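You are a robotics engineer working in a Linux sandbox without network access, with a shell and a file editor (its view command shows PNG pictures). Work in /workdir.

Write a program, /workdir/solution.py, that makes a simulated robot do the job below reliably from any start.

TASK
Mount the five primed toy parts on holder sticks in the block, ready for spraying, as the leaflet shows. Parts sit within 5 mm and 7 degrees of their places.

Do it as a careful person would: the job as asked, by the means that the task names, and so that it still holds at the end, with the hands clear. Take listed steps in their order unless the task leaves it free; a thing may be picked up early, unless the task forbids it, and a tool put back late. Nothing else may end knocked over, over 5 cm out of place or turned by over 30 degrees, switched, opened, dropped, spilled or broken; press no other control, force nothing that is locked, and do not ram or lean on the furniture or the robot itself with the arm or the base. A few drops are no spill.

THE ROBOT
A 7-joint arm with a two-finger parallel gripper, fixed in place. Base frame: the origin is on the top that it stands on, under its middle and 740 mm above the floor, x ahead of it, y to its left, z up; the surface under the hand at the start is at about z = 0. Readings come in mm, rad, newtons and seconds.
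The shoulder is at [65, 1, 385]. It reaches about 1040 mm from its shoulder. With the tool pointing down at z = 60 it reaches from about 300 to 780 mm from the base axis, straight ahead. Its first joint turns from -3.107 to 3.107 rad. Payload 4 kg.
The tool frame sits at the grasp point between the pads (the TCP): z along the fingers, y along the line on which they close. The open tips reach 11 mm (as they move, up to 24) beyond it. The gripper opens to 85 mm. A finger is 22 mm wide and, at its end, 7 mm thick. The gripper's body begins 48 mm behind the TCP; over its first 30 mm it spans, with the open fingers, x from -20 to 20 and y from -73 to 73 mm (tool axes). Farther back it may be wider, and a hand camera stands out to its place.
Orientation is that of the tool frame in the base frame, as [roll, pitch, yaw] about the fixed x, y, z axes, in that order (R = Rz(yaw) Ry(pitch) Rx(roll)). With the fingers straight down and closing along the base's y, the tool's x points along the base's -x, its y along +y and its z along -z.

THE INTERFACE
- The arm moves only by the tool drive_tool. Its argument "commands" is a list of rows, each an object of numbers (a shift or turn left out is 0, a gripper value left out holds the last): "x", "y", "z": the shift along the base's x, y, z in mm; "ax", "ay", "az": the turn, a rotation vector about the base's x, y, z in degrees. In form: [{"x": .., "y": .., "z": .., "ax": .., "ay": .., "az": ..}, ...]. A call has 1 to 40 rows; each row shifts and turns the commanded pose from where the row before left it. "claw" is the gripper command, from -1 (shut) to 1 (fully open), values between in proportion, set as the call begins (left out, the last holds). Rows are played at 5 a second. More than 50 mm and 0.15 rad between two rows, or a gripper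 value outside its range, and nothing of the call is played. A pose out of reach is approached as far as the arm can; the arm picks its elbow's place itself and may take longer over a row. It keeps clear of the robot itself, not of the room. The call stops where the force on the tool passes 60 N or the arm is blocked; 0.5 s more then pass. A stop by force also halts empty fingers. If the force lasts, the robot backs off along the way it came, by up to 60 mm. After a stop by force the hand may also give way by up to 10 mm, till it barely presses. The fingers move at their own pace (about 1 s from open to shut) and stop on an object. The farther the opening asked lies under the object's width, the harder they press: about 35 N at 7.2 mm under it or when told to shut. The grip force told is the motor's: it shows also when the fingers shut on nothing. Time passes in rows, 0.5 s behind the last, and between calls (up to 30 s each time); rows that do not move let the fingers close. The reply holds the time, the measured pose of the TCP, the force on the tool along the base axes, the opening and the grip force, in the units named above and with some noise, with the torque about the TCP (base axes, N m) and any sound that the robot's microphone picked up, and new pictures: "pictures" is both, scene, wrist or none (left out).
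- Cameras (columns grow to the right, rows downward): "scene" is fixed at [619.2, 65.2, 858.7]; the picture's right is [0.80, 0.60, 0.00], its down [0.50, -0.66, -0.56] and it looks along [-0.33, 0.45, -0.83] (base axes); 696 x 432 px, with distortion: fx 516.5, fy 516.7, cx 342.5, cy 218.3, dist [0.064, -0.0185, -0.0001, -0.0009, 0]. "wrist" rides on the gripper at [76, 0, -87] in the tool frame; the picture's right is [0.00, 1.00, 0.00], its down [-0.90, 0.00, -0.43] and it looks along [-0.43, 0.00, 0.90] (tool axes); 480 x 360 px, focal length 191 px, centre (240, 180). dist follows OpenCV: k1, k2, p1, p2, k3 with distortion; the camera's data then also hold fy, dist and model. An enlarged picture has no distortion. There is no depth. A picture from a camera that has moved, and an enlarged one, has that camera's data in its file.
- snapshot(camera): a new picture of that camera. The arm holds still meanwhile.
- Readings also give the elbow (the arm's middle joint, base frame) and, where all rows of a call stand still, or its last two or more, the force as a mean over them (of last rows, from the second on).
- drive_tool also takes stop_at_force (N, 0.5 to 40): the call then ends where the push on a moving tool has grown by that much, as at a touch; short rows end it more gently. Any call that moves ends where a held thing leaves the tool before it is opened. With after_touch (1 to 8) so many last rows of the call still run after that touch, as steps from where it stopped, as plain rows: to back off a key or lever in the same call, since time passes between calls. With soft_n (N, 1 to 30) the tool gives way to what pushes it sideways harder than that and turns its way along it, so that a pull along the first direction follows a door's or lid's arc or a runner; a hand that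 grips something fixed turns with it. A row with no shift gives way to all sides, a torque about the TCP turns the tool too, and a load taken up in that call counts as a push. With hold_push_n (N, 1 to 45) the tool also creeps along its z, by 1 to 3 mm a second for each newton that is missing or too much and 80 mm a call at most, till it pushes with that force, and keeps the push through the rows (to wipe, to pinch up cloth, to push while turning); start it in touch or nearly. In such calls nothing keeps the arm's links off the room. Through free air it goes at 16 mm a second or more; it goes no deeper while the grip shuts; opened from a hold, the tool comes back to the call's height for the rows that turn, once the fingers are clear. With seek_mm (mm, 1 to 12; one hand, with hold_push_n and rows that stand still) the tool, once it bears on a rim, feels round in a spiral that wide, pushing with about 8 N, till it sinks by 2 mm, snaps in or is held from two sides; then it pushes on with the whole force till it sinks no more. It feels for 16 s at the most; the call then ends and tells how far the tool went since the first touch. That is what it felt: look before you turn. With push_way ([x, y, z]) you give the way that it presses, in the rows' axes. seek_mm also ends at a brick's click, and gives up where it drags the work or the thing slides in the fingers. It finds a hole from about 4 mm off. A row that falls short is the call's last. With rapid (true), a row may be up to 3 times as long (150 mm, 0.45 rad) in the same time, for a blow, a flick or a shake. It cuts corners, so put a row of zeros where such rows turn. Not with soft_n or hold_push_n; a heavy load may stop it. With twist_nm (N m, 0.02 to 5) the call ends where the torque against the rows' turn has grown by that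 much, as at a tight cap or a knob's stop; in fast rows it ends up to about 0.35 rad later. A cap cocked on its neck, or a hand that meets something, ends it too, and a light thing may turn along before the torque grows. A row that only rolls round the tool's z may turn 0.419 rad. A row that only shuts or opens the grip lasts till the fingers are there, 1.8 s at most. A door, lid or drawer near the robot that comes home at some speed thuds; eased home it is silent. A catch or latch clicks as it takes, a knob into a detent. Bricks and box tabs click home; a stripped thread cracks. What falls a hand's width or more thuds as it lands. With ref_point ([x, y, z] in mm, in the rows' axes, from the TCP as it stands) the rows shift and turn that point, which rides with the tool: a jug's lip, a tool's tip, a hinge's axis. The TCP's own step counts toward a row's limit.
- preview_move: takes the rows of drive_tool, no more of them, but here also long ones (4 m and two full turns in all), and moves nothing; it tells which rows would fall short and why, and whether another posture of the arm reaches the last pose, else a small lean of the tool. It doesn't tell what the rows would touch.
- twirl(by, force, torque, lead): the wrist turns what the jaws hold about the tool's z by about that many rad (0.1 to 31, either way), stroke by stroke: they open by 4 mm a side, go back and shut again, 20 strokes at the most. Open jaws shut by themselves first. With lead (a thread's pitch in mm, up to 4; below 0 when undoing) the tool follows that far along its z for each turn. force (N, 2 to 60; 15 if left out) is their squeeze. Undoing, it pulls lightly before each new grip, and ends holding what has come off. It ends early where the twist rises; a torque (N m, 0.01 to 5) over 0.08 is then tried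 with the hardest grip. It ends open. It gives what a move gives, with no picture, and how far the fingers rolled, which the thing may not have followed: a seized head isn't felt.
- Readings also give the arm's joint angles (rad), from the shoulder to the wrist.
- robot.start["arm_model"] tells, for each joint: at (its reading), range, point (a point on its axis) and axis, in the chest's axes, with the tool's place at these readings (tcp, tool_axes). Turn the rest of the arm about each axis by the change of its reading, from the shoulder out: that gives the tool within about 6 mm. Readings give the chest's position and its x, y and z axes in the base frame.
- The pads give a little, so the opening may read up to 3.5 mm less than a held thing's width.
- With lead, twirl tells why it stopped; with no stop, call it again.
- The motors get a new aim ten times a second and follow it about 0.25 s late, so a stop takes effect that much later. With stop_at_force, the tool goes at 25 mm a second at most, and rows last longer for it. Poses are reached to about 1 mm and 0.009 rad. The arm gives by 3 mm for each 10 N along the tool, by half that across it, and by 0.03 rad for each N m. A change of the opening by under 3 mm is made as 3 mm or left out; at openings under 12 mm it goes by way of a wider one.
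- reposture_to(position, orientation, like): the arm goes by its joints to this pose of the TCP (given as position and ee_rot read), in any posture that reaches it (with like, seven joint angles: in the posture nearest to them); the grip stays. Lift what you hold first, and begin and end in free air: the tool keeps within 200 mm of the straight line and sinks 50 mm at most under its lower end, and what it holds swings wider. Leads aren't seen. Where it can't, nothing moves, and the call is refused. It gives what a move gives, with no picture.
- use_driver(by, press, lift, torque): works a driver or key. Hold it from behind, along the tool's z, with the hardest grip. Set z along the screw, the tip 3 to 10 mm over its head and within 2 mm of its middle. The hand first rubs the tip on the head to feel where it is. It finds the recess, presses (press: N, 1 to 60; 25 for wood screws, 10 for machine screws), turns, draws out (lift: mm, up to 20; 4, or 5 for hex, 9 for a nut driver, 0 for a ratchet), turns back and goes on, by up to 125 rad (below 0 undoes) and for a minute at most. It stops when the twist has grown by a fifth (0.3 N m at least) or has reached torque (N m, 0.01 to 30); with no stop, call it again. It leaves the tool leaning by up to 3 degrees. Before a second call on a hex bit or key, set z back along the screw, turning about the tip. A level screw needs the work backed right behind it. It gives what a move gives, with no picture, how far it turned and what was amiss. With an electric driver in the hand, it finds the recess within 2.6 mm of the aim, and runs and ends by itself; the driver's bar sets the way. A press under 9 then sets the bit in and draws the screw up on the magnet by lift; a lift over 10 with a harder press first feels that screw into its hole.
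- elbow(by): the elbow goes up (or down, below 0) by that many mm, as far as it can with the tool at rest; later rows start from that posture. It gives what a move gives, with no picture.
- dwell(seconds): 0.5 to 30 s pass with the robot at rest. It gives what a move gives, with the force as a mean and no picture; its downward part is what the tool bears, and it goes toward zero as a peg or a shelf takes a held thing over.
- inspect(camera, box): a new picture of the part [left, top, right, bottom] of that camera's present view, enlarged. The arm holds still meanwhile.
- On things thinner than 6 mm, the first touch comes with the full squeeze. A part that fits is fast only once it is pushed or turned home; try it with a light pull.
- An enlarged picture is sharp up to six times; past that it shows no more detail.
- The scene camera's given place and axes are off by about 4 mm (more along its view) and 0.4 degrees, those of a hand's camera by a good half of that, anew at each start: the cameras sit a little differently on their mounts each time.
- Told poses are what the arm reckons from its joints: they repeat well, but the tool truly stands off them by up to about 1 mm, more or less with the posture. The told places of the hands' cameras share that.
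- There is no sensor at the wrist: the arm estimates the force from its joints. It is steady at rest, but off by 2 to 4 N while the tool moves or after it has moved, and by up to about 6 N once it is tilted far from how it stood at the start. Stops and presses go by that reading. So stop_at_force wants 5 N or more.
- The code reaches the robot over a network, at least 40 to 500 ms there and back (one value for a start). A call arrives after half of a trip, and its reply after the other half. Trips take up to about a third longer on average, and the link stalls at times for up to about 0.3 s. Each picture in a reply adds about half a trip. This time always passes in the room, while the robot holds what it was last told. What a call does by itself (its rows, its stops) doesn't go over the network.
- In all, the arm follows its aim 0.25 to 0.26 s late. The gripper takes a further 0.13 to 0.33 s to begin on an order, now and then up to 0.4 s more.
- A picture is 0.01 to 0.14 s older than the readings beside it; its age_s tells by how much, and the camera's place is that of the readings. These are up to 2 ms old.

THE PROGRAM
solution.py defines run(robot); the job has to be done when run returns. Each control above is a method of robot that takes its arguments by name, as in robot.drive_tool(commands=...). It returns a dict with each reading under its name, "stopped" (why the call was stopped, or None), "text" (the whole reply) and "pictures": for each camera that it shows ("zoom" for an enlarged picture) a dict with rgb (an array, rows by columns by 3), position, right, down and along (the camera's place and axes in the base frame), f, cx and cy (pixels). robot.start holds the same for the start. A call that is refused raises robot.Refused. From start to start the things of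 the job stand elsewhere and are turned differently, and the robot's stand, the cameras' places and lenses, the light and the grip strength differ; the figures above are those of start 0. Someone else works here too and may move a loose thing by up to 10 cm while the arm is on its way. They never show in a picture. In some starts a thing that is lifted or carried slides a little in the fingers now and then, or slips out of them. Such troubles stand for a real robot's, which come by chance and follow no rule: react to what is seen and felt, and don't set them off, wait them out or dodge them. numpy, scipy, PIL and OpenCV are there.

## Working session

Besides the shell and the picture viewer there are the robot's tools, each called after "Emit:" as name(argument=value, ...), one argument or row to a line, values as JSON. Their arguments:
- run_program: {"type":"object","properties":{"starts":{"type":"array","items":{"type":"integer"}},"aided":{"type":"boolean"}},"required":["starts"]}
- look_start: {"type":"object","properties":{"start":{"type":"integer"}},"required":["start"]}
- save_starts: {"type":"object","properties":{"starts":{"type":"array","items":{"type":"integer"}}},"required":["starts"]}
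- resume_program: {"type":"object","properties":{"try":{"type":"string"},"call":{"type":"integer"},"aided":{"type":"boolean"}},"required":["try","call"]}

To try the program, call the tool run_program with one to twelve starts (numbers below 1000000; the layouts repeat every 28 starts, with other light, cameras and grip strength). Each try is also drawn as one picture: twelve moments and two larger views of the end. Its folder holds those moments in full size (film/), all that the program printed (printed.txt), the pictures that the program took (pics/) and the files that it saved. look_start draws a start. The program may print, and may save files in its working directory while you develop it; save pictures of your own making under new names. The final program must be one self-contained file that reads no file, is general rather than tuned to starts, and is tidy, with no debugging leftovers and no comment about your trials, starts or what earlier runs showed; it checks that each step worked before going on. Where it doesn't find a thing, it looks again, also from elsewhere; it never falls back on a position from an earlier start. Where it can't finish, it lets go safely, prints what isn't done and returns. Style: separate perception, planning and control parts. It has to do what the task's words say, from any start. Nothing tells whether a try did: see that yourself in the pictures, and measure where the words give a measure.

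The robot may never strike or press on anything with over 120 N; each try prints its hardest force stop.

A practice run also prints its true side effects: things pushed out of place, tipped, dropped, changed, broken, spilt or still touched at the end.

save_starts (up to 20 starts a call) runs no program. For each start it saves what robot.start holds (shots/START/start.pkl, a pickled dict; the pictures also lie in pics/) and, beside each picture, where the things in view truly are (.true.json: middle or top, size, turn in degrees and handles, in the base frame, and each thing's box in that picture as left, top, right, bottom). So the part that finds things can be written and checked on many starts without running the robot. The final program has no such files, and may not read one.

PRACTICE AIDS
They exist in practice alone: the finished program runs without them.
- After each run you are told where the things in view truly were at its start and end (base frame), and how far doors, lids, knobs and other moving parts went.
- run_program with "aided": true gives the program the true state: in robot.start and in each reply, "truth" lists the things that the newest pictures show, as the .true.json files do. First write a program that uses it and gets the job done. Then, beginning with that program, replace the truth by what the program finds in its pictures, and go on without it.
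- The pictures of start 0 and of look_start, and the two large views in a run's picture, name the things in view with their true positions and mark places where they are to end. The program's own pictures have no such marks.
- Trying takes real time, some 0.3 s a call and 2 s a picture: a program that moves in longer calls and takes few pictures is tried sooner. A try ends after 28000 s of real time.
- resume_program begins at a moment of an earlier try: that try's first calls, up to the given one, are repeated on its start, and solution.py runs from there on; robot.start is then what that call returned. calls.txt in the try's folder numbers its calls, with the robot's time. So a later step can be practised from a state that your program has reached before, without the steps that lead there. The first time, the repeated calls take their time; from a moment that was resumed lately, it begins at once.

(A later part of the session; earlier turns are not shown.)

View /workdir/my/m2.png

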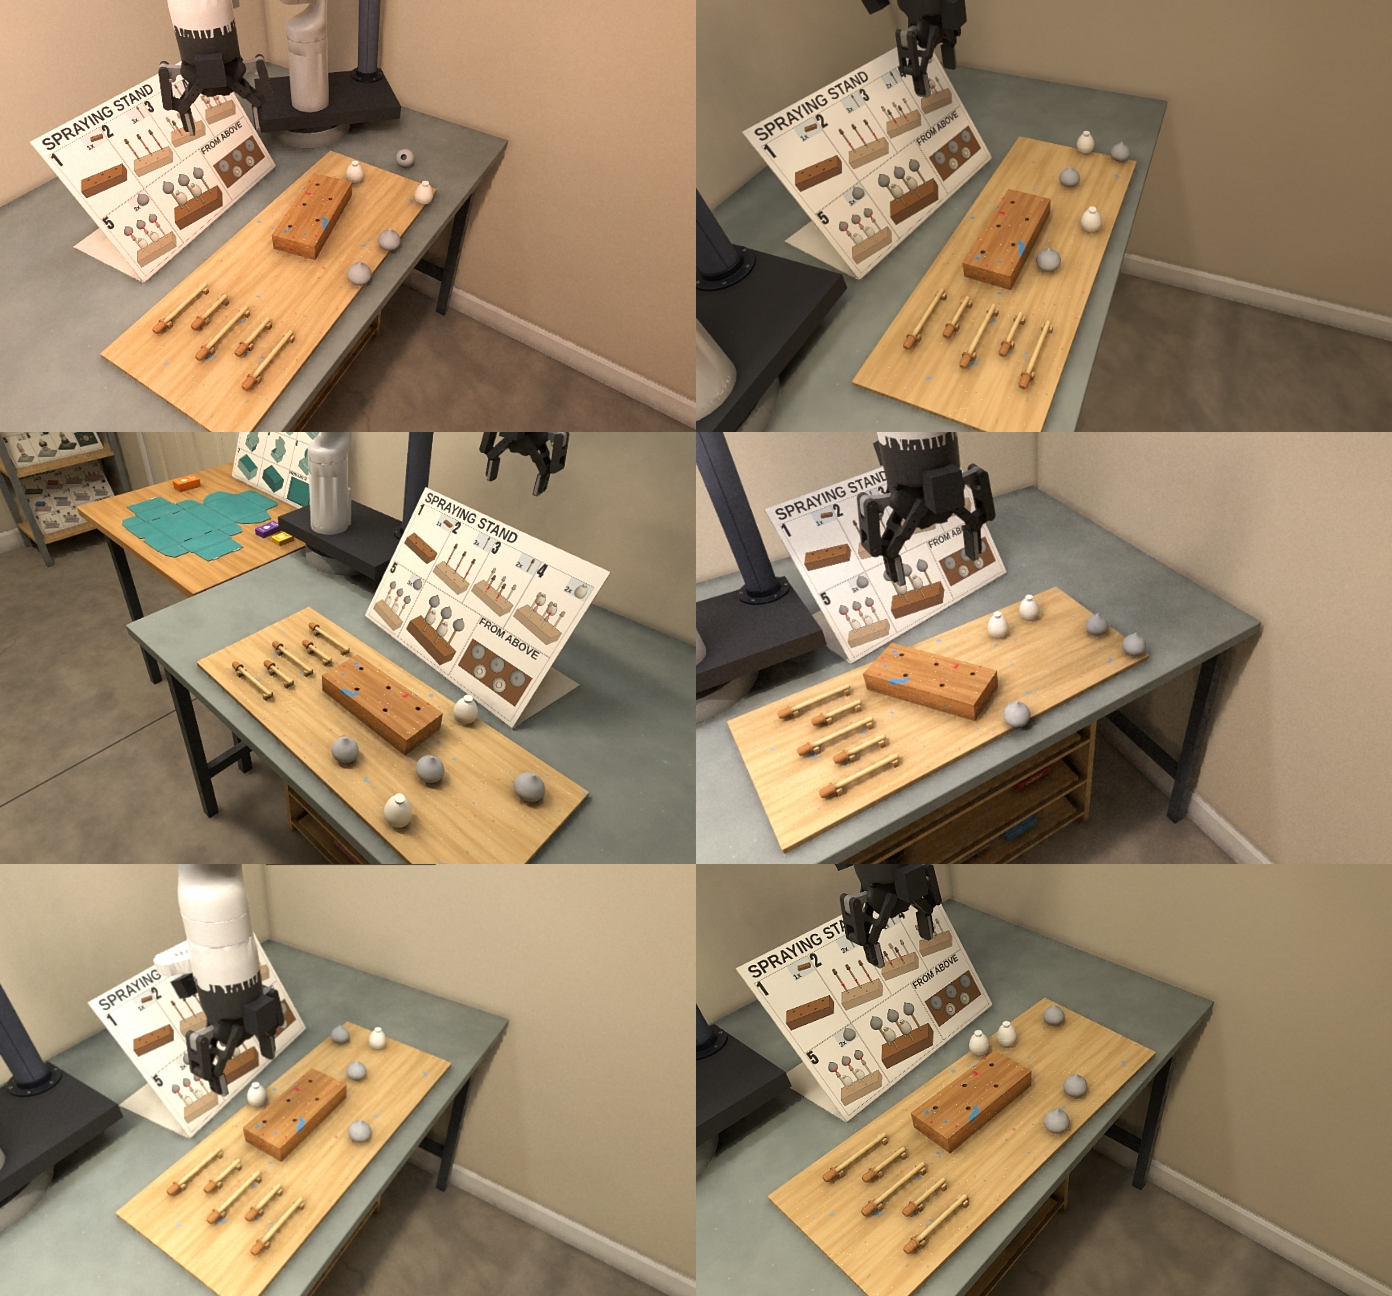

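View /workdir/my/m3.png

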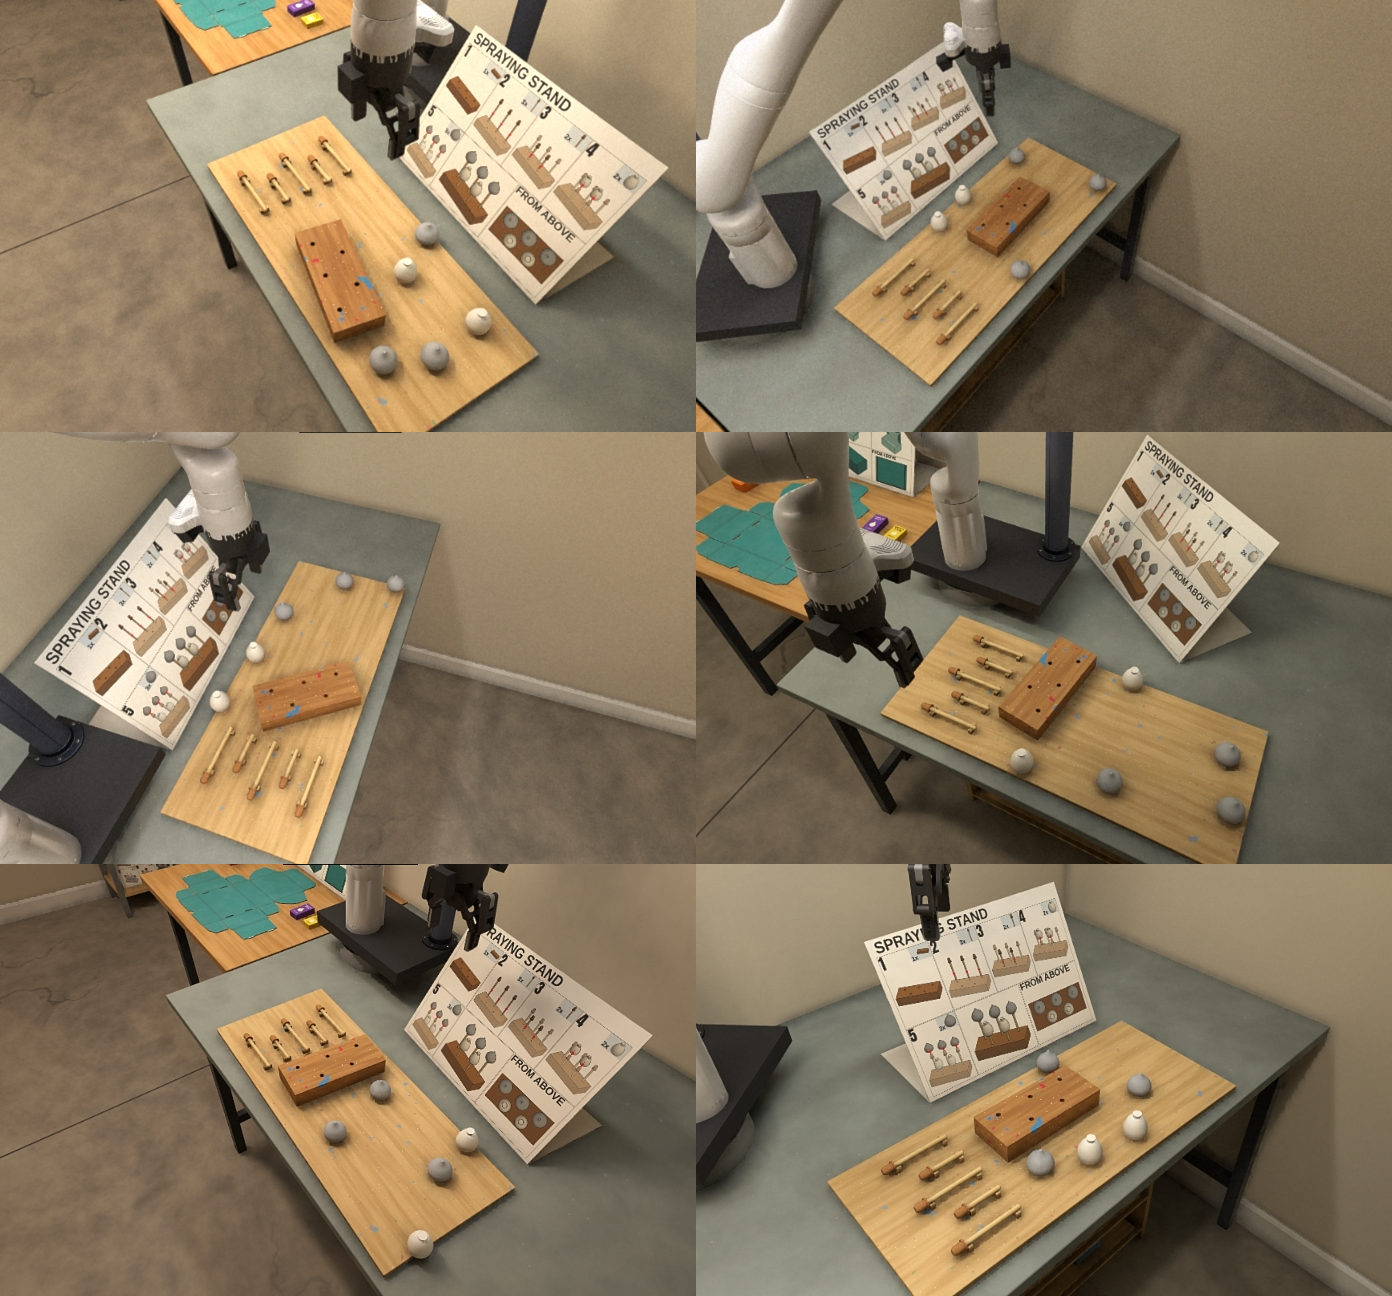

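View /workdir/my/m4.png

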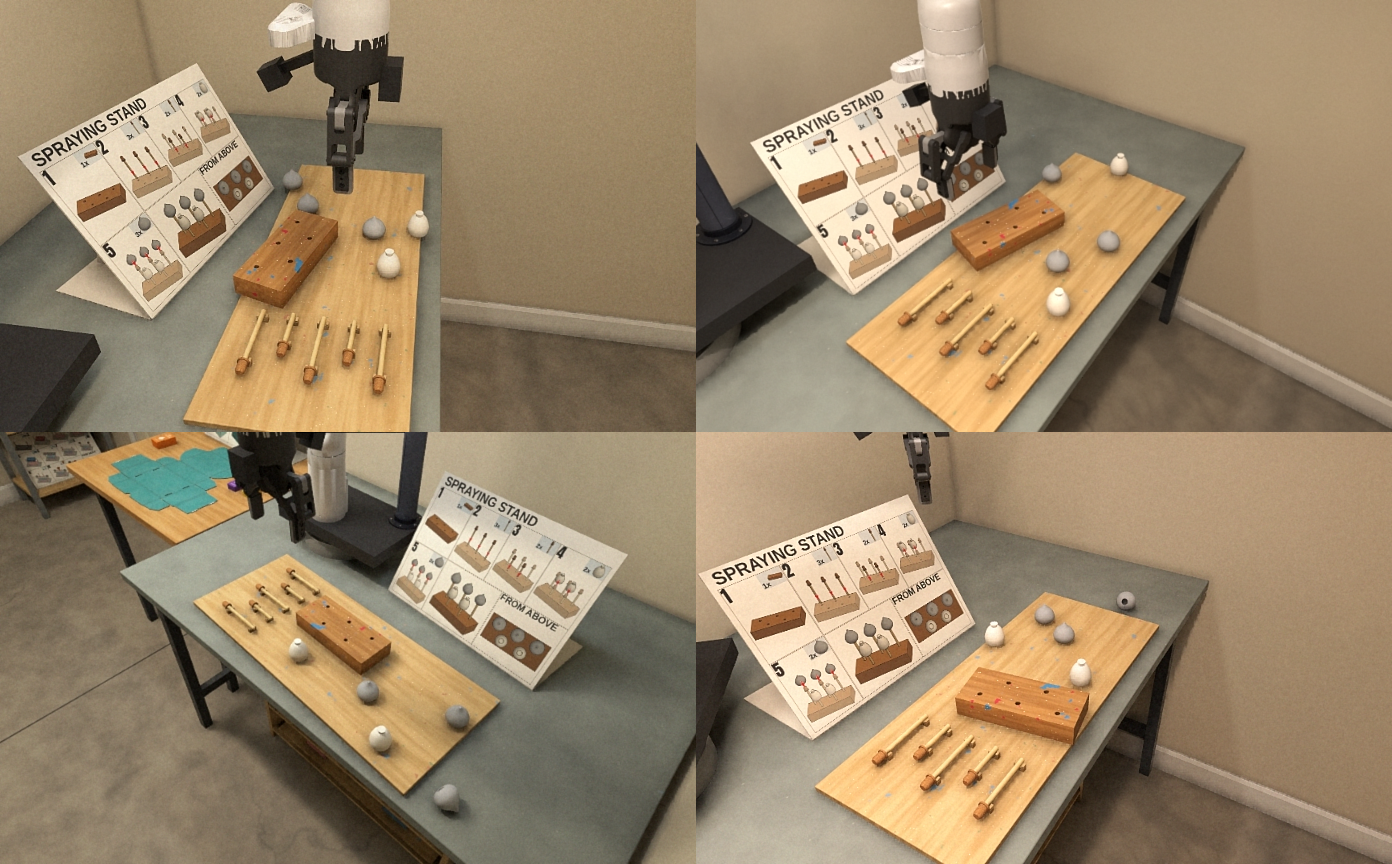

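```bash
cd /workdir; cat > solution.py <<'E'
def run(robot):
    for b in [(0,50,290,310),(0,100,130,230),(80,90,210,220),(160,50,290,180),(60,190,190,320),(130,150,260,280),(180,110,300,230),
              (160,270,280,350),(220,310,340,400),(250,220,400,330),(290,150,410,260),(400,140,460,195)]:
        r=robot.inspect(camera='scene',box=list(b))
        p=r['pictures']['zoom']
        print(b,{k:(v.shape if k=='rgb' else v) for k,v in p.items()}, r['time_s'])
    print(r['text'])
    print([a for a in dir(robot) if not a.startswith('_')])
E
```

```text
(no output)
```

Emit:
run_program(
  starts=[27],
)

```text
start 27: the program crashed; ended at 0 s after 1 calls; force stops 0; side effects: none; picture: runs/003_start27/film.png
truly, at the start (base frame, mm): stick block middle [594.0, -10.0, 32.0], turned 145.0 degrees; long holder stick middle [524.0, -168.0, 25.0], turned 135.0 degrees; long holder stick middle [457.0, -99.0, 25.0], turned 135.0 degrees; long holder stick middle [389.0, -31.0, 25.0], turned 135.0 degrees; short holder stick middle [504.0, -120.0, 25.0], turned 135.0 degrees; short holder stick middle [437.0, -52.0, 25.0], turned 135.0 degrees; primed toy head middle [913.0, 292.0, 17.0], turned 16.0 degrees; primed toy head middle [707.0, 264.0, 34.0], turned -28.0 degrees; primed toy head middle [727.0, 183.0, 34.0], turned 159.0 degrees; primed toy body middle [717.0, 43.0, 37.0], turned 109.0 degrees; primed toy body middle [585.0, 209.0, 37.0], turned -2.0 degrees; spraying stand leaflet middle [338.0, 235.0, 133.0], turned 42.0 degrees; work board middle [603.0, 51.0, 12.0], turned 45.0 degrees
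truly, at the end (base frame, mm): stick block middle [594.0, -10.0, 32.0], turned 145.0 degrees; long holder stick middle [524.0, -168.0, 25.0], turned 135.0 degrees; long holder stick middle [457.0, -99.0, 25.0], turned 135.0 degrees; long holder stick middle [389.0, -31.0, 25.0], turned 135.0 degrees; short holder stick middle [504.0, -120.0, 25.0], turned 135.0 degrees; short holder stick middle [437.0, -52.0, 25.0], turned 135.0 degrees; primed toy head middle [913.0, 292.0, 17.0], turned 16.0 degrees; primed toy head middle [707.0, 264.0, 34.0], turned -28.0 degrees; primed toy head middle [727.0, 183.0, 34.0], turned 159.0 degrees; primed toy body middle [717.0, 43.0, 37.0], turned 109.0 degrees; primed toy body middle [585.0, 209.0, 37.0], turned -2.0 degrees; spraying stand leaflet middle [338.0, 235.0, 133.0], turned 42.0 degrees; work board middle [603.0, 51.0, 12.0], turned 45.0 degrees
Traceback (most recent call last):
  File "solution.py", line 6, in run
    print(b,{k:(v.shape if k=='rgb' else v) for k,v in p.items()}, r['time_s'])
                                                                   ~^^^^^^^^^^
KeyError: 'time_s'
```

```bash
cd /workdir; sed -i "s/, r\['time_s'\])/, list(r.keys()))/" solution.py; ls runs/003_start27 runs/003_start27/*
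```

```text
runs/003_start27/calls.txt
runs/003_start27/film.png
runs/003_start27/printed.txt
runs/003_start27/solution.py

runs/003_start27:
calls.txt
film
film.png
pics
printed.txt
solution.py

runs/003_start27/film:
00_0s.png
01_0s.png
02_0s.png
03_0s.png
04_0s.png
05_0s.png
06_0s.png
07_0s.png
08_0s.png
09_0s.png
10_0s.png
11_0s.png

runs/003_start27/pics:
000_scene.json
000_scene.png
000_wrist.json
000_wrist.png
001_zoom.json
001_zoom.png
```

Emit:
run_program(
  starts=[27],
)

```text
start 27: the program ran to its end; ended at 4 s after 12 calls; force stops 0; side effects: none; picture: runs/004_start27/film.png
truly, at the start (base frame, mm): stick block middle [594.0, -10.0, 32.0], turned 145.0 degrees; long holder stick middle [524.0, -168.0, 25.0], turned 135.0 degrees; long holder stick middle [457.0, -99.0, 25.0], turned 135.0 degrees; long holder stick middle [389.0, -31.0, 25.0], turned 135.0 degrees; short holder stick middle [504.0, -120.0, 25.0], turned 135.0 degrees; short holder stick middle [437.0, -52.0, 25.0], turned 135.0 degrees; primed toy head middle [913.0, 292.0, 17.0], turned 16.0 degrees; primed toy head middle [707.0, 264.0, 34.0], turned -28.0 degrees; primed toy head middle [727.0, 183.0, 34.0], turned 159.0 degrees; primed toy body middle [717.0, 43.0, 37.0], turned 109.0 degrees; primed toy body middle [585.0, 209.0, 37.0], turned -2.0 degrees; spraying stand leaflet middle [338.0, 235.0, 133.0], turned 42.0 degrees; work board middle [603.0, 51.0, 12.0], turned 45.0 degrees
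truly, at the end (base frame, mm): stick block middle [594.0, -10.0, 32.0], turned 145.0 degrees; long holder stick middle [524.0, -168.0, 25.0], turned 135.0 degrees; long holder stick middle [457.0, -99.0, 25.0], turned 135.0 degrees; long holder stick middle [389.0, -31.0, 25.0], turned 135.0 degrees; short holder stick middle [504.0, -120.0, 25.0], turned 135.0 degrees; short holder stick middle [437.0, -52.0, 25.0], turned 135.0 degrees; primed toy head middle [913.0, 292.0, 17.0], turned 16.0 degrees; primed toy head middle [707.0, 264.0, 34.0], turned -28.0 degrees; primed toy head middle [727.0, 183.0, 34.0], turned 159.0 degrees; primed toy body middle [717.0, 43.0, 37.0], turned 109.0 degrees; primed toy body middle [585.0, 209.0, 37.0], turned -2.0 degrees; spraying stand leaflet middle [338.0, 235.0, 133.0], turned 42.0 degrees; work board middle [603.0, 51.0, 12.0], turned 45.0 degrees
([ 0.9672, -0.2538,  0.    ]), 'down': array([-0.1487, -0.5665, -0.8105]), 'along': array([ 0.2057,  0.784 , -0.5857]), 'f': 1697.1, 'cx': 838.0, 'cy': 228.0, 'age_s': 0.093, 'rgb': (434, 696, 3)} ['stopped', 'text', '3.35 times; it has an f, cx and cy of its own', 'pictures']
(180, 110, 300, 230) {'position': array([ 453.1, -647.9,  623.8]), 'right': array([ 0.9672, -0.2538,  0.    ]), 'down': array([-0.1487, -0.5665, -0.8105]), 'along': array([ 0.2057,  0.784 , -0.5857]), 'f': 1837.8, 'cx': 717.5, 'cy': 391.7, 'age_s': 0.118, 'rgb': (434, 696, 3)} ['stopped', 'text', '3.63 times; it has an f, cx and cy of its own', 'pictures']
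(160, 270, 280, 350) {'position': array([ 453.1, -647.9,  623.8]), 'right': array([ 0.9672, -0.2538,  0.    ]), 'down': array([-0.1487, -0.5665, -0.8105]), 'along': array([ 0.2057,  0.784 , -0.5857]), 'f': 2757.5, 'cx': 1009.7, 'cy': -279.3, 'age_s': 0.114, 'rgb': (434, 696, 3)} ['stopped', 'text', '5.45 times; it has an f, cx and cy of its own', 'pictures']
(220, 310, 340, 400) {'position': array([ 453.1, -647.9,  623.8]), 'right': array([ 0.9672, -0.2538,  0.    ]), 'down': array([-0.1487, -0.5665, -0.8105]), 'along': array([ 0.2057,  0.784 , -0.5857]), 'f': 2465.7, 'cx': 650.2, 'cy': -444.0, 'age_s': 0.11, 'rgb': (434, 696, 3)} ['stopped', 'text', '4.87 times; it has an f, cx and cy of its own', 'pictures']
(250, 220, 400, 330) {'position': array([ 453.1, -647.9,  623.8]), 'right': array([ 0.9672, -0.2538,  0.    ]), 'down': array([-0.1487, -0.5665, -0.8105]), 'along': array([ 0.2057,  0.784 , -0.5857]), 'f': 2003.8, 'cx': 416.7, 'cy': -6.7, 'age_s': 0.085, 'rgb': (434, 696, 3)} ['stopped', 'text', '3.96 times; it has an f, cx and cy of its own', 'pictures']
(290, 150, 410, 260) {'position': array([ 453.1, -647.9,  623.8]), 'right': array([ 0.9672, -0.2538,  0.    ]), 'down': array([-0.1487, -0.5665, -0.8105]), 'along': array([ 0.2057,  0.784 , -0.5857]), 'f': 2000.9, 'cx': 318.2, 'cy': 269.4, 'age_s': 0.071, 'rgb': (434, 696, 3)} ['stopped', 'text', '3.95 times; it has an f, cx and cy of its own', 'pictures']
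(400, 140, 460, 195) {'position': array([ 453.1, -647.9,  623.8]), 'right': array([ 0.9672, -0.2538,  0.    ]), 'down': array([-0.1487, -0.5665, -0.8105]), 'along': array([ 0.2057,  0.784 , -0.5857]), 'f': 4001.8, 'cx': -342.3, 'cy': 617.4, 'age_s': 0.06, 'rgb': (434, 696, 3)} ['stopped', 'text', '7.91 times; it has an f, cx and cy of its own', 'pictures']
7.91 times; it has an f, cx and cy of its own
['Refused', 'start']
```

```bash
cd /workdir; cat > mont.py <<'E'
import sys,cv2,numpy as np
def mont(files,cols,out,scale=1):
    ims=[cv2.imread(f) if isinstance(f,str) else f for f in files]
    h=max(i.shape[0] for i in ims); w=max(i.shape[1] for i in ims)
    ims=[cv2.copyMakeBorder(i,0,h-i.shape[0],0,w-i.shape[1],cv2.BORDER_CONSTANT) for i in ims]
    while len(ims)%cols: ims.append(ims[0]*0)
    m=np.vstack([np.hstack(ims[i:i+cols]) for i in range(0,len(ims),cols)])
    if scale!=1: m=cv2.resize(m,None,fx=scale,fy=scale,interpolation=cv2.INTER_AREA if scale<1 else cv2.INTER_CUBIC)
    cv2.imwrite(out,m)
if __name__=='__main__':
    mont(sys.argv[3:],int(sys.argv[2]),sys.argv[1])
E
python3 mont.py my/a.png 2 runs/004_start27/pics/00[2-7]_zoom.png; python3 mont.py my/b.png 2 runs/004_start27/pics/00[189]_zoom.png runs/004_start27/pics/01*_zoom.png
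```

```text
(no output)
```

View /workdir/my/a.png

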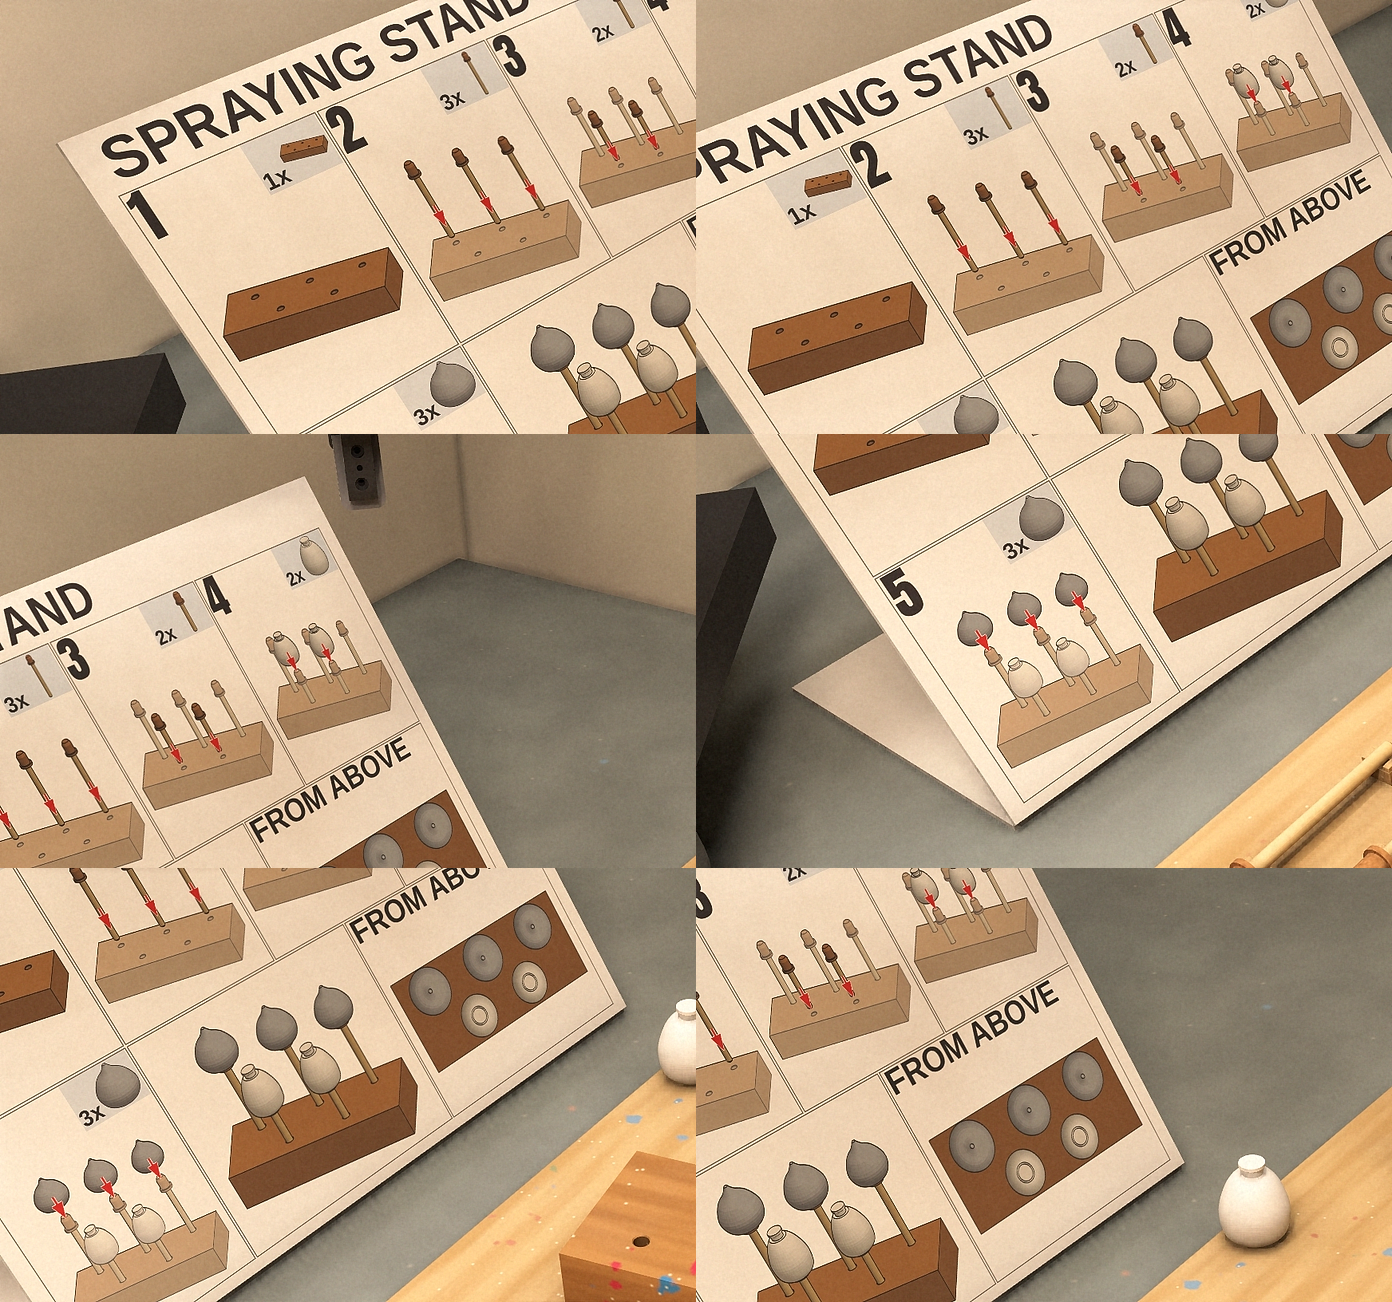

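View /workdir/my/b.png

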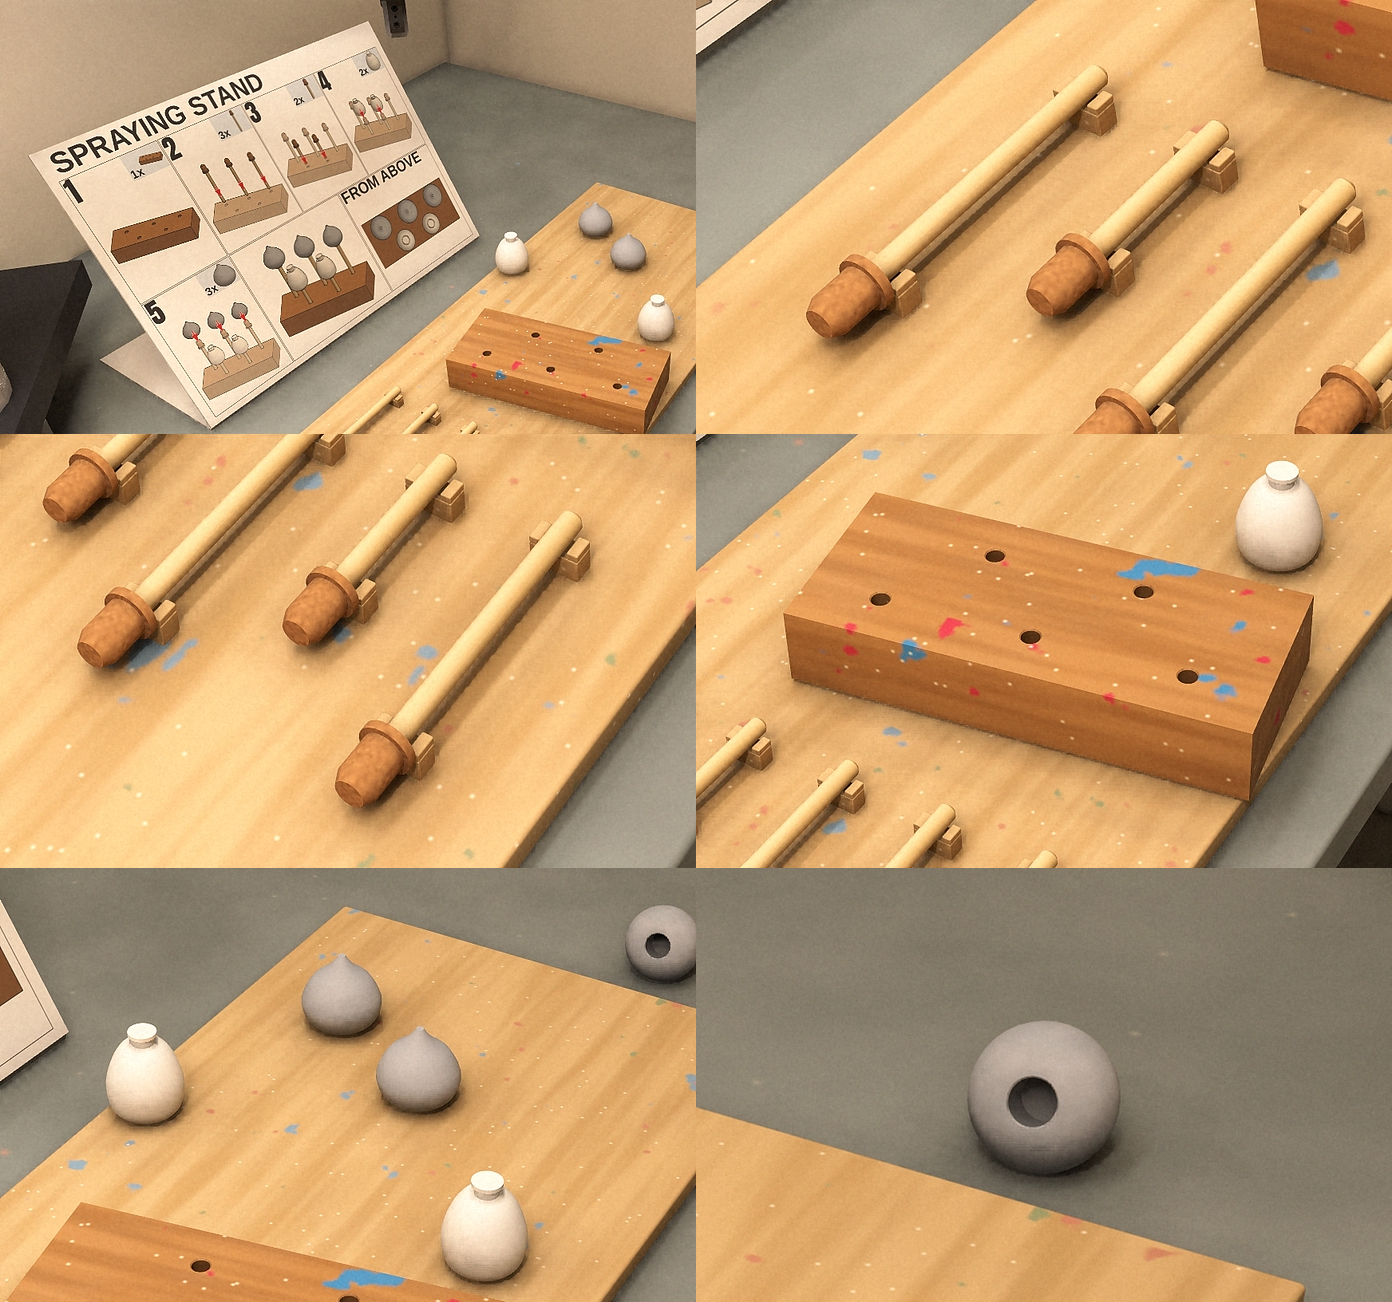

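View /workdir/runs/004_start27/film.png

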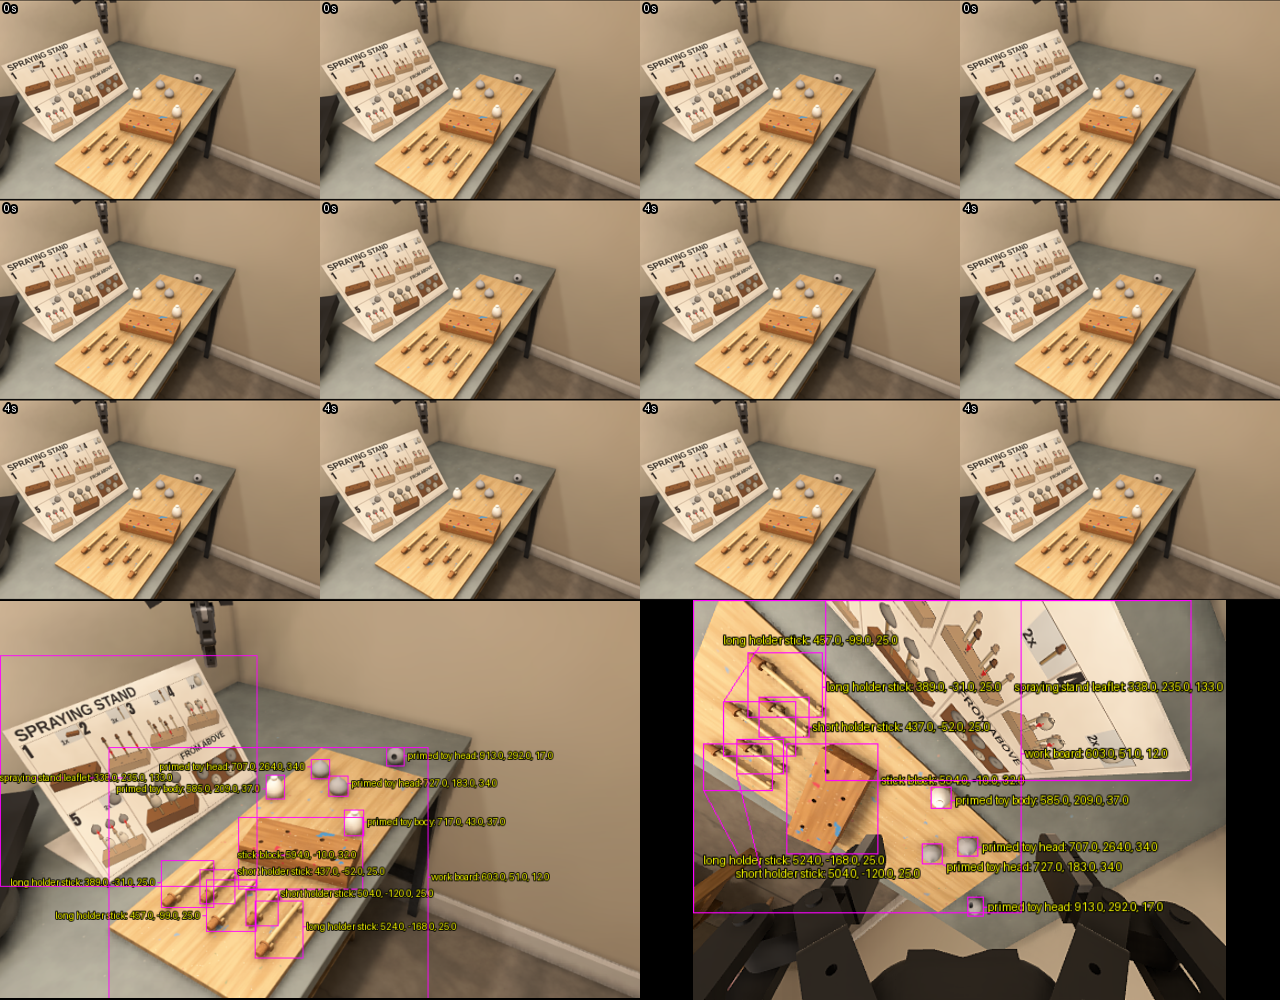

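```bash
cd /workdir; python3 -c "
import pickle,numpy as np
for i in [0,2,3,8,12,16]:
    s=pickle.load(open(f'shots/{i}/start.pkl','rb'))
    print(i,s['position'],s['joint angles'],s['elbow'],s['chest position'],s['chest axes'][0])
    print('   ',s['arm_model']['point'][:2], s['arm_model']['range'][3])
for i in range(28):
    s=pickle.load(open(f'shots/{i}/start.pkl','rb'))
    p=s['pictures']['wrist']
    print(i,p['f'],p['cx'],p['cy'],p.get('dist'),s['pictures']['scene']['dist'],s['chest position'],s['arm_model']['point'][0])
"; python3 -c "import scipy,cv2,numpy;print(scipy.__version__,cv2.__version__,numpy.__version__)"; pip list 2>/dev/null; cat runs/004_start27/calls.txt | head -3; free -g
```

```text
0 [-50.7, 457.1, 295.7] [1.717, 0.489, -0.134, 1.59, 0.073, 1.066, 1.271] [37.1, 196.1, 757.1] [0.2, -0.3, 384.6] [1.0, -0.0002, 0.0]
    [[60.0, 0.0, -128.3], [65.3, 0.8, 0.0]] [0.03491, 2.53073]
2 [441.4, 112.0, 341.5] [-0.325, 0.394, -0.836, 1.73, 0.316, 1.159, 2.539] [207.0, -56.8, 775.1] [0.0, 0.0, 384.8] [1.0, 0.0, 0.0]
    [[60.0, 0.0, -128.3], [58.3, -5.1, 0.0]] [0.03491, 2.53073]
3 [454.5, 224.4, 275.4] [0.223, 0.518, -0.433, 1.672, 0.248, 1.007, 2.403] [262.0, 40.1, 752.0] [-0.1, 0.1, 384.9] [1.0, 0.0004, 0.0]
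    [[60.0, 0.0, -128.3], [61.2, -5.2, 0.0]] [0.03491, 2.53073]
8 [510.8, -185.3, 307.7] [0.031, 0.562, 0.681, 1.529, -0.372, 1.182, -2.426] [287.9, 0.0, 738.9] [-0.0, -0.2, 384.7] [1.0, 0.0002, 0.0]
    [[60.0, 0.0, -128.3], [60.2, -5.4, 0.0]] [0.03491, 2.53073]
12 [513.9, -178.0, 336.9] [0.059, 0.536, 0.705, 1.475, -0.354, 1.26, -2.457] [277.8, 6.0, 745.1] [-0.0, 0.1, 384.9] [1.0, 0.0004, 0.0]
    [[60.0, 0.0, -128.3], [60.3, -5.4, 0.0]] [0.03491, 2.53073]
16 [417.6, 263.2, 294.5] [0.464, 0.447, -0.241, 1.679, 0.12, 1.031, 2.398] [224.1, 76.1, 765.0] [0.2, 0.0, 385.0] [1.0, -0.0002, 0.0]
    [[60.0, 0.0, -128.3], [62.4, -4.8, 0.0]] [0.03491, 2.53073]
0 191.0 240.0 180.0 None [ 0.064  -0.0185 -0.0001 -0.0009  0.    ] [0.2, -0.3, 384.6] [60.0, 0.0, -128.3]
1 191.0 240.0 180.0 None [ 0.064  -0.0185 -0.0001 -0.0009  0.    ] [-0.1, 0.1, 384.8] [60.0, 0.0, -128.3]
2 191.0 240.0 180.0 None [ 0.064  -0.0185 -0.0001 -0.0009  0.    ] [0.0, 0.0, 384.8] [60.0, 0.0, -128.3]
3 191.0 240.0 180.0 None [ 0.064  -0.0185 -0.0001 -0.0009  0.    ] [-0.1, 0.1, 384.9] [60.0, 0.0, -128.3]
4 191.0 240.0 180.0 None [ 0.064  -0.0185 -0.0001 -0.0009  0.    ] [0.1, -0.1, 385.0] [60.0, 0.0, -128.3]
5 191.0 240.0 180.0 None [ 0.064  -0.0185 -0.0001 -0.0009  0.    ] [-0.1, 0.0, 384.7] [60.0, 0.0, -128.3]
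6 191.0 240.0 180.0 None [ 0.064  -0.0185 -0.0001 -0.0009  0.    ] [-0.0, 0.0, 384.9] [60.0, 0.0, -128.3]
7 191.0 240.0 180.0 None [ 0.064  -0.0185 -0.0001 -0.0009  0.    ] [-0.0, 0.1, 384.7] [60.0, 0.0, -128.3]
8 191.0 240.0 180.0 None [ 0.064  -0.0185 -0.0001 -0.0009  0.    ] [-0.0, -0.2, 384.7] [60.0, 0.0, -128.3]
9 191.0 240.0 180.0 None [ 0.064  -0.0185 -0.0001 -0.0009  0.    ] [0.1, 0.0, 384.7] [60.0, 0.0, -128.3]
10 191.0 240.0 180.0 None [ 0.064  -0.0185 -0.0001 -0.0009  0.    ] [-0.0, -0.1, 384.7] [60.0, 0.0, -128.3]
11 191.0 240.0 180.0 None [ 0.064  -0.0185 -0.0001 -0.0009  0.    ] [0.1, -0.0, 384.7] [60.0, 0.0, -128.3]
12 191.0 240.0 180.0 None [ 0.064  -0.0185 -0.0001 -0.0009  0.    ] [-0.0, 0.1, 384.9] [60.0, 0.0, -128.3]
13 191.0 240.0 180.0 None [ 0.064  -0.0185 -0.0001 -0.0009  0.    ] [0.0, -0.0, 384.7] [60.0, 0.0, -128.3]
14 191.0 240.0 180.0 None [ 0.064  -0.0185 -0.0001 -0.0009  0.    ] [0.0, -0.1, 384.8] [60.0, 0.0, -128.3]
15 191.0 240.0 180.0 None [ 0.064  -0.0185 -0.0001 -0.0009  0.    ] [0.1, -0.1, 384.7] [60.0, 0.0, -128.3]
16 191.0 240.0 180.0 None [ 0.064  -0.0185 -0.0001 -0.0009  0.    ] [0.2, 0.0, 385.0] [60.0, 0.0, -128.3]
17 191.0 240.0 180.0 None [ 0.064  -0.0185 -0.0001 -0.0009  0.    ] [0.2, -0.2, 384.8] [60.0, 0.0, -128.3]
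18 191.0 240.0 180.0 None [ 0.064  -0.0185 -0.0001 -0.0009  0.    ] [-0.1, -0.0, 384.8] [60.0, 0.0, -128.3]
19 191.0 240.0 180.0 None [ 0.064  -0.0185 -0.0001 -0.0009  0.    ] [-0.1, -0.1, 384.9] [60.0, 0.0, -128.3]
20 191.0 240.0 180.0 None [ 0.064  -0.0185 -0.0001 -0.0009  0.    ] [0.1, 0.0, 384.7] [60.0, 0.0, -128.3]
21 191.0 240.0 180.0 None [ 0.064  -0.0185 -0.0001 -0.0009  0.    ] [-0.1, -0.0, 384.7] [60.0, 0.0, -128.3]
22 191.0 240.0 180.0 None [ 0.064  -0.0185 -0.0001 -0.0009  0.    ] [0.0, 0.1, 385.0] [60.0, 0.0, -128.3]
23 191.0 240.0 180.0 None [ 0.064  -0.0185 -0.0001 -0.0009  0.    ] [0.0, -0.1, 384.7] [60.0, 0.0, -128.3]
24 191.0 240.0 180.0 None [ 0.064  -0.0185 -0.0001 -0.0009  0.    ] [-0.1, 0.1, 384.8] [60.0, 0.0, -128.3]
25 191.0 240.0 180.0 None [ 0.064  -0.0185 -0.0001 -0.0009  0.    ] [-0.1, -0.0, 384.8] [60.0, 0.0, -128.3]
26 191.0 240.0 180.0 None [ 0.064  -0.0185 -0.0001 -0.0009  0.    ] [-0.0, -0.0, 384.8] [60.0, 0.0, -128.3]
27 191.0 240.0 180.0 None [ 0.064  -0.0185 -0.0001 -0.0009  0.    ] [0.1, 0.0, 384.9] [60.0, 0.0, -128.3]
1.16.1 4.12.0 2.3.5
1 0.1 s inspect
2 0.5 s inspect
3 0.8 s inspect
               total        used        free      shared  buff/cache   available
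Mem:               3           0           3           0           0           3
Swap:              0           0           0
```

```bash
cd /workdir; cat > xlib.py <<'E'
import numpy as np, json, pickle
from scipy.spatial.transform import Rotation as Rot
np.set_printoptions(precision=2,suppress=True,linewidth=160)
Z=np.array([0,0,1.])
def unit(v): v=np.asarray(v,float); return v/np.linalg.norm(v)
def frame(z,x):
    z=unit(z); x=unit(np.asarray(x,float)-z*np.dot(x,z)); return np.column_stack([x,np.cross(z,x),z])
def tilted(az,tilt,cam_up=True):
    a=np.radians(az); t=np.radians(tilt); h=np.array([np.cos(a),np.sin(a),0])
    z=h*np.sin(t)-Z*np.cos(t); x=h*np.cos(t)+Z*np.sin(t)
    return frame(z,x if cam_up else -x)
class A:
    def __init__(s,robot):
        s.r=robot; s.up(robot.start)
    def up(s,r):
        s.last=r
        if 'position' in r:
            s.p=np.array(r['position'],float); s.R=Rot.from_euler('xyz',r['ee_rot']).as_matrix(); s.q=np.array(r['joint angles'])
        return r
    def show(s,tag=''):
        r=s.last
        print(tag,'t',r.get('time_s'),'p',s.p,'q',s.q,'F',r.get('force'),'T',r.get('ft_torque'),'o',r.get('opening'),r.get('grasp_force'),'STOP' if r['stopped'] else '',r['stopped'] or '')
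    def rows(s,p,R,step=40,ang=0.13):
        d=np.asarray(p,float)-s.p; w=Rot.from_matrix(R@s.R.T).as_rotvec()
        n=int(max(1,np.ceil(np.linalg.norm(d)/step),np.ceil(np.linalg.norm(w)/ang)))
        d=d/n; w=np.degrees(w)/n
        return [dict(x=d[0],y=d[1],z=d[2],ax=w[0],ay=w[1],az=w[2]) for _ in range(n)]
    def go(s,p,R=None,step=40,claw=None,rest=0,**kw):
        R=s.R if R is None else R
        rows=s.rows(p,R,step)+[dict(x=0.) for _ in range(rest)]
        if claw is not None: kw['claw']=claw
        s.up(s.r.drive_tool(commands=rows,**kw))
        s.err=(np.asarray(p)-s.p,np.degrees(Rot.from_matrix(R@s.R.T).as_rotvec()))
        return s.last
    def grip(s,mm,n=1):
        return s.up(s.r.drive_tool(commands=[dict(x=0.)]*n,claw=float(np.clip(mm/42.5-1,-1,1))))
    def zoom(s,cam,pt,half):
        pic=s.cam[cam] if hasattr(s,'cam') else None
        if cam=='scene':
            c=s.r.start['pictures']['scene'] if not hasattr(s,'scene') else s.scene
            pos=c['position']; M=np.array([c['right'],c['down'],c['along']]); f,cx,cy=c['f'],c['cx'],c['cy']; W,H=696,432
        else:
            pos=s.p+s.R@[76,0,-87]; M=np.array([[0,1,0],[-.9026,0,-.4305],[-.4305,0,.9026]])@s.R.T; f,cx,cy=191,240,180; W,H=480,360
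        v=M@(np.asarray(pt)-pos); u=v[:2]/v[2]*f+[cx,cy]; h=half/v[2]*f
        b=[max(0,u[0]-h*W/H),max(0,u[1]-h),min(W,u[0]+h*W/H),min(H,u[1]+h)]
        return s.r.inspect(camera=cam,box=[int(round(x)) for x in b])['pictures']['zoom']
def things(r,name): return [t for t in (r['truth']['things'] if isinstance(r['truth'],dict) else r['truth']) if name in t['name']]
E
cat > solution.py <<'E'
import sys; sys.path.insert(0,'/workdir')
from xlib import *
def run(robot):
    import os; print(os.getcwd(), os.listdir('.'))
    a=A(robot)
    print(robot.start['truth'])
    blk=np.array(things(robot.start,'block')[0]['centre'])
    a.go(a.p,tilted(-90,0,True)); a.show(); print(a.err)
    print(a.last['text'])
    # camera straight over things
    R=tilted(-90,25.5,True)
    def over(pt,d,R=R):
        al=R@[-.4305,0,.9026]
        cam=np.array(pt)-al*d
        a.go(cam-R@[76,0,-87],R,pictures='both'); a.show('over'); print(a.err)
    over(blk+[0,0,20],230)
    a.zoom('wrist',blk+[0,0,20],85)
    a.zoom('wrist',blk+[0,0,20],35)
    a.zoom('scene',a.p+[0,0,100],200)
    L=np.array(things(robot.start,'long')[1]['centre']); S=np.array(things(robot.start,'short')[0]['centre'])
    over(L,170); a.zoom('wrist',L,70); a.zoom('wrist',L+[0,-40,0],28); a.zoom('wrist',L+[0,40,0],28)
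    a.zoom('scene',a.p+[0,0,100],200)
    over(S,170); a.zoom('wrist',S,50)
    print(a.last['truth'])
E
```

```text
(no output)
```

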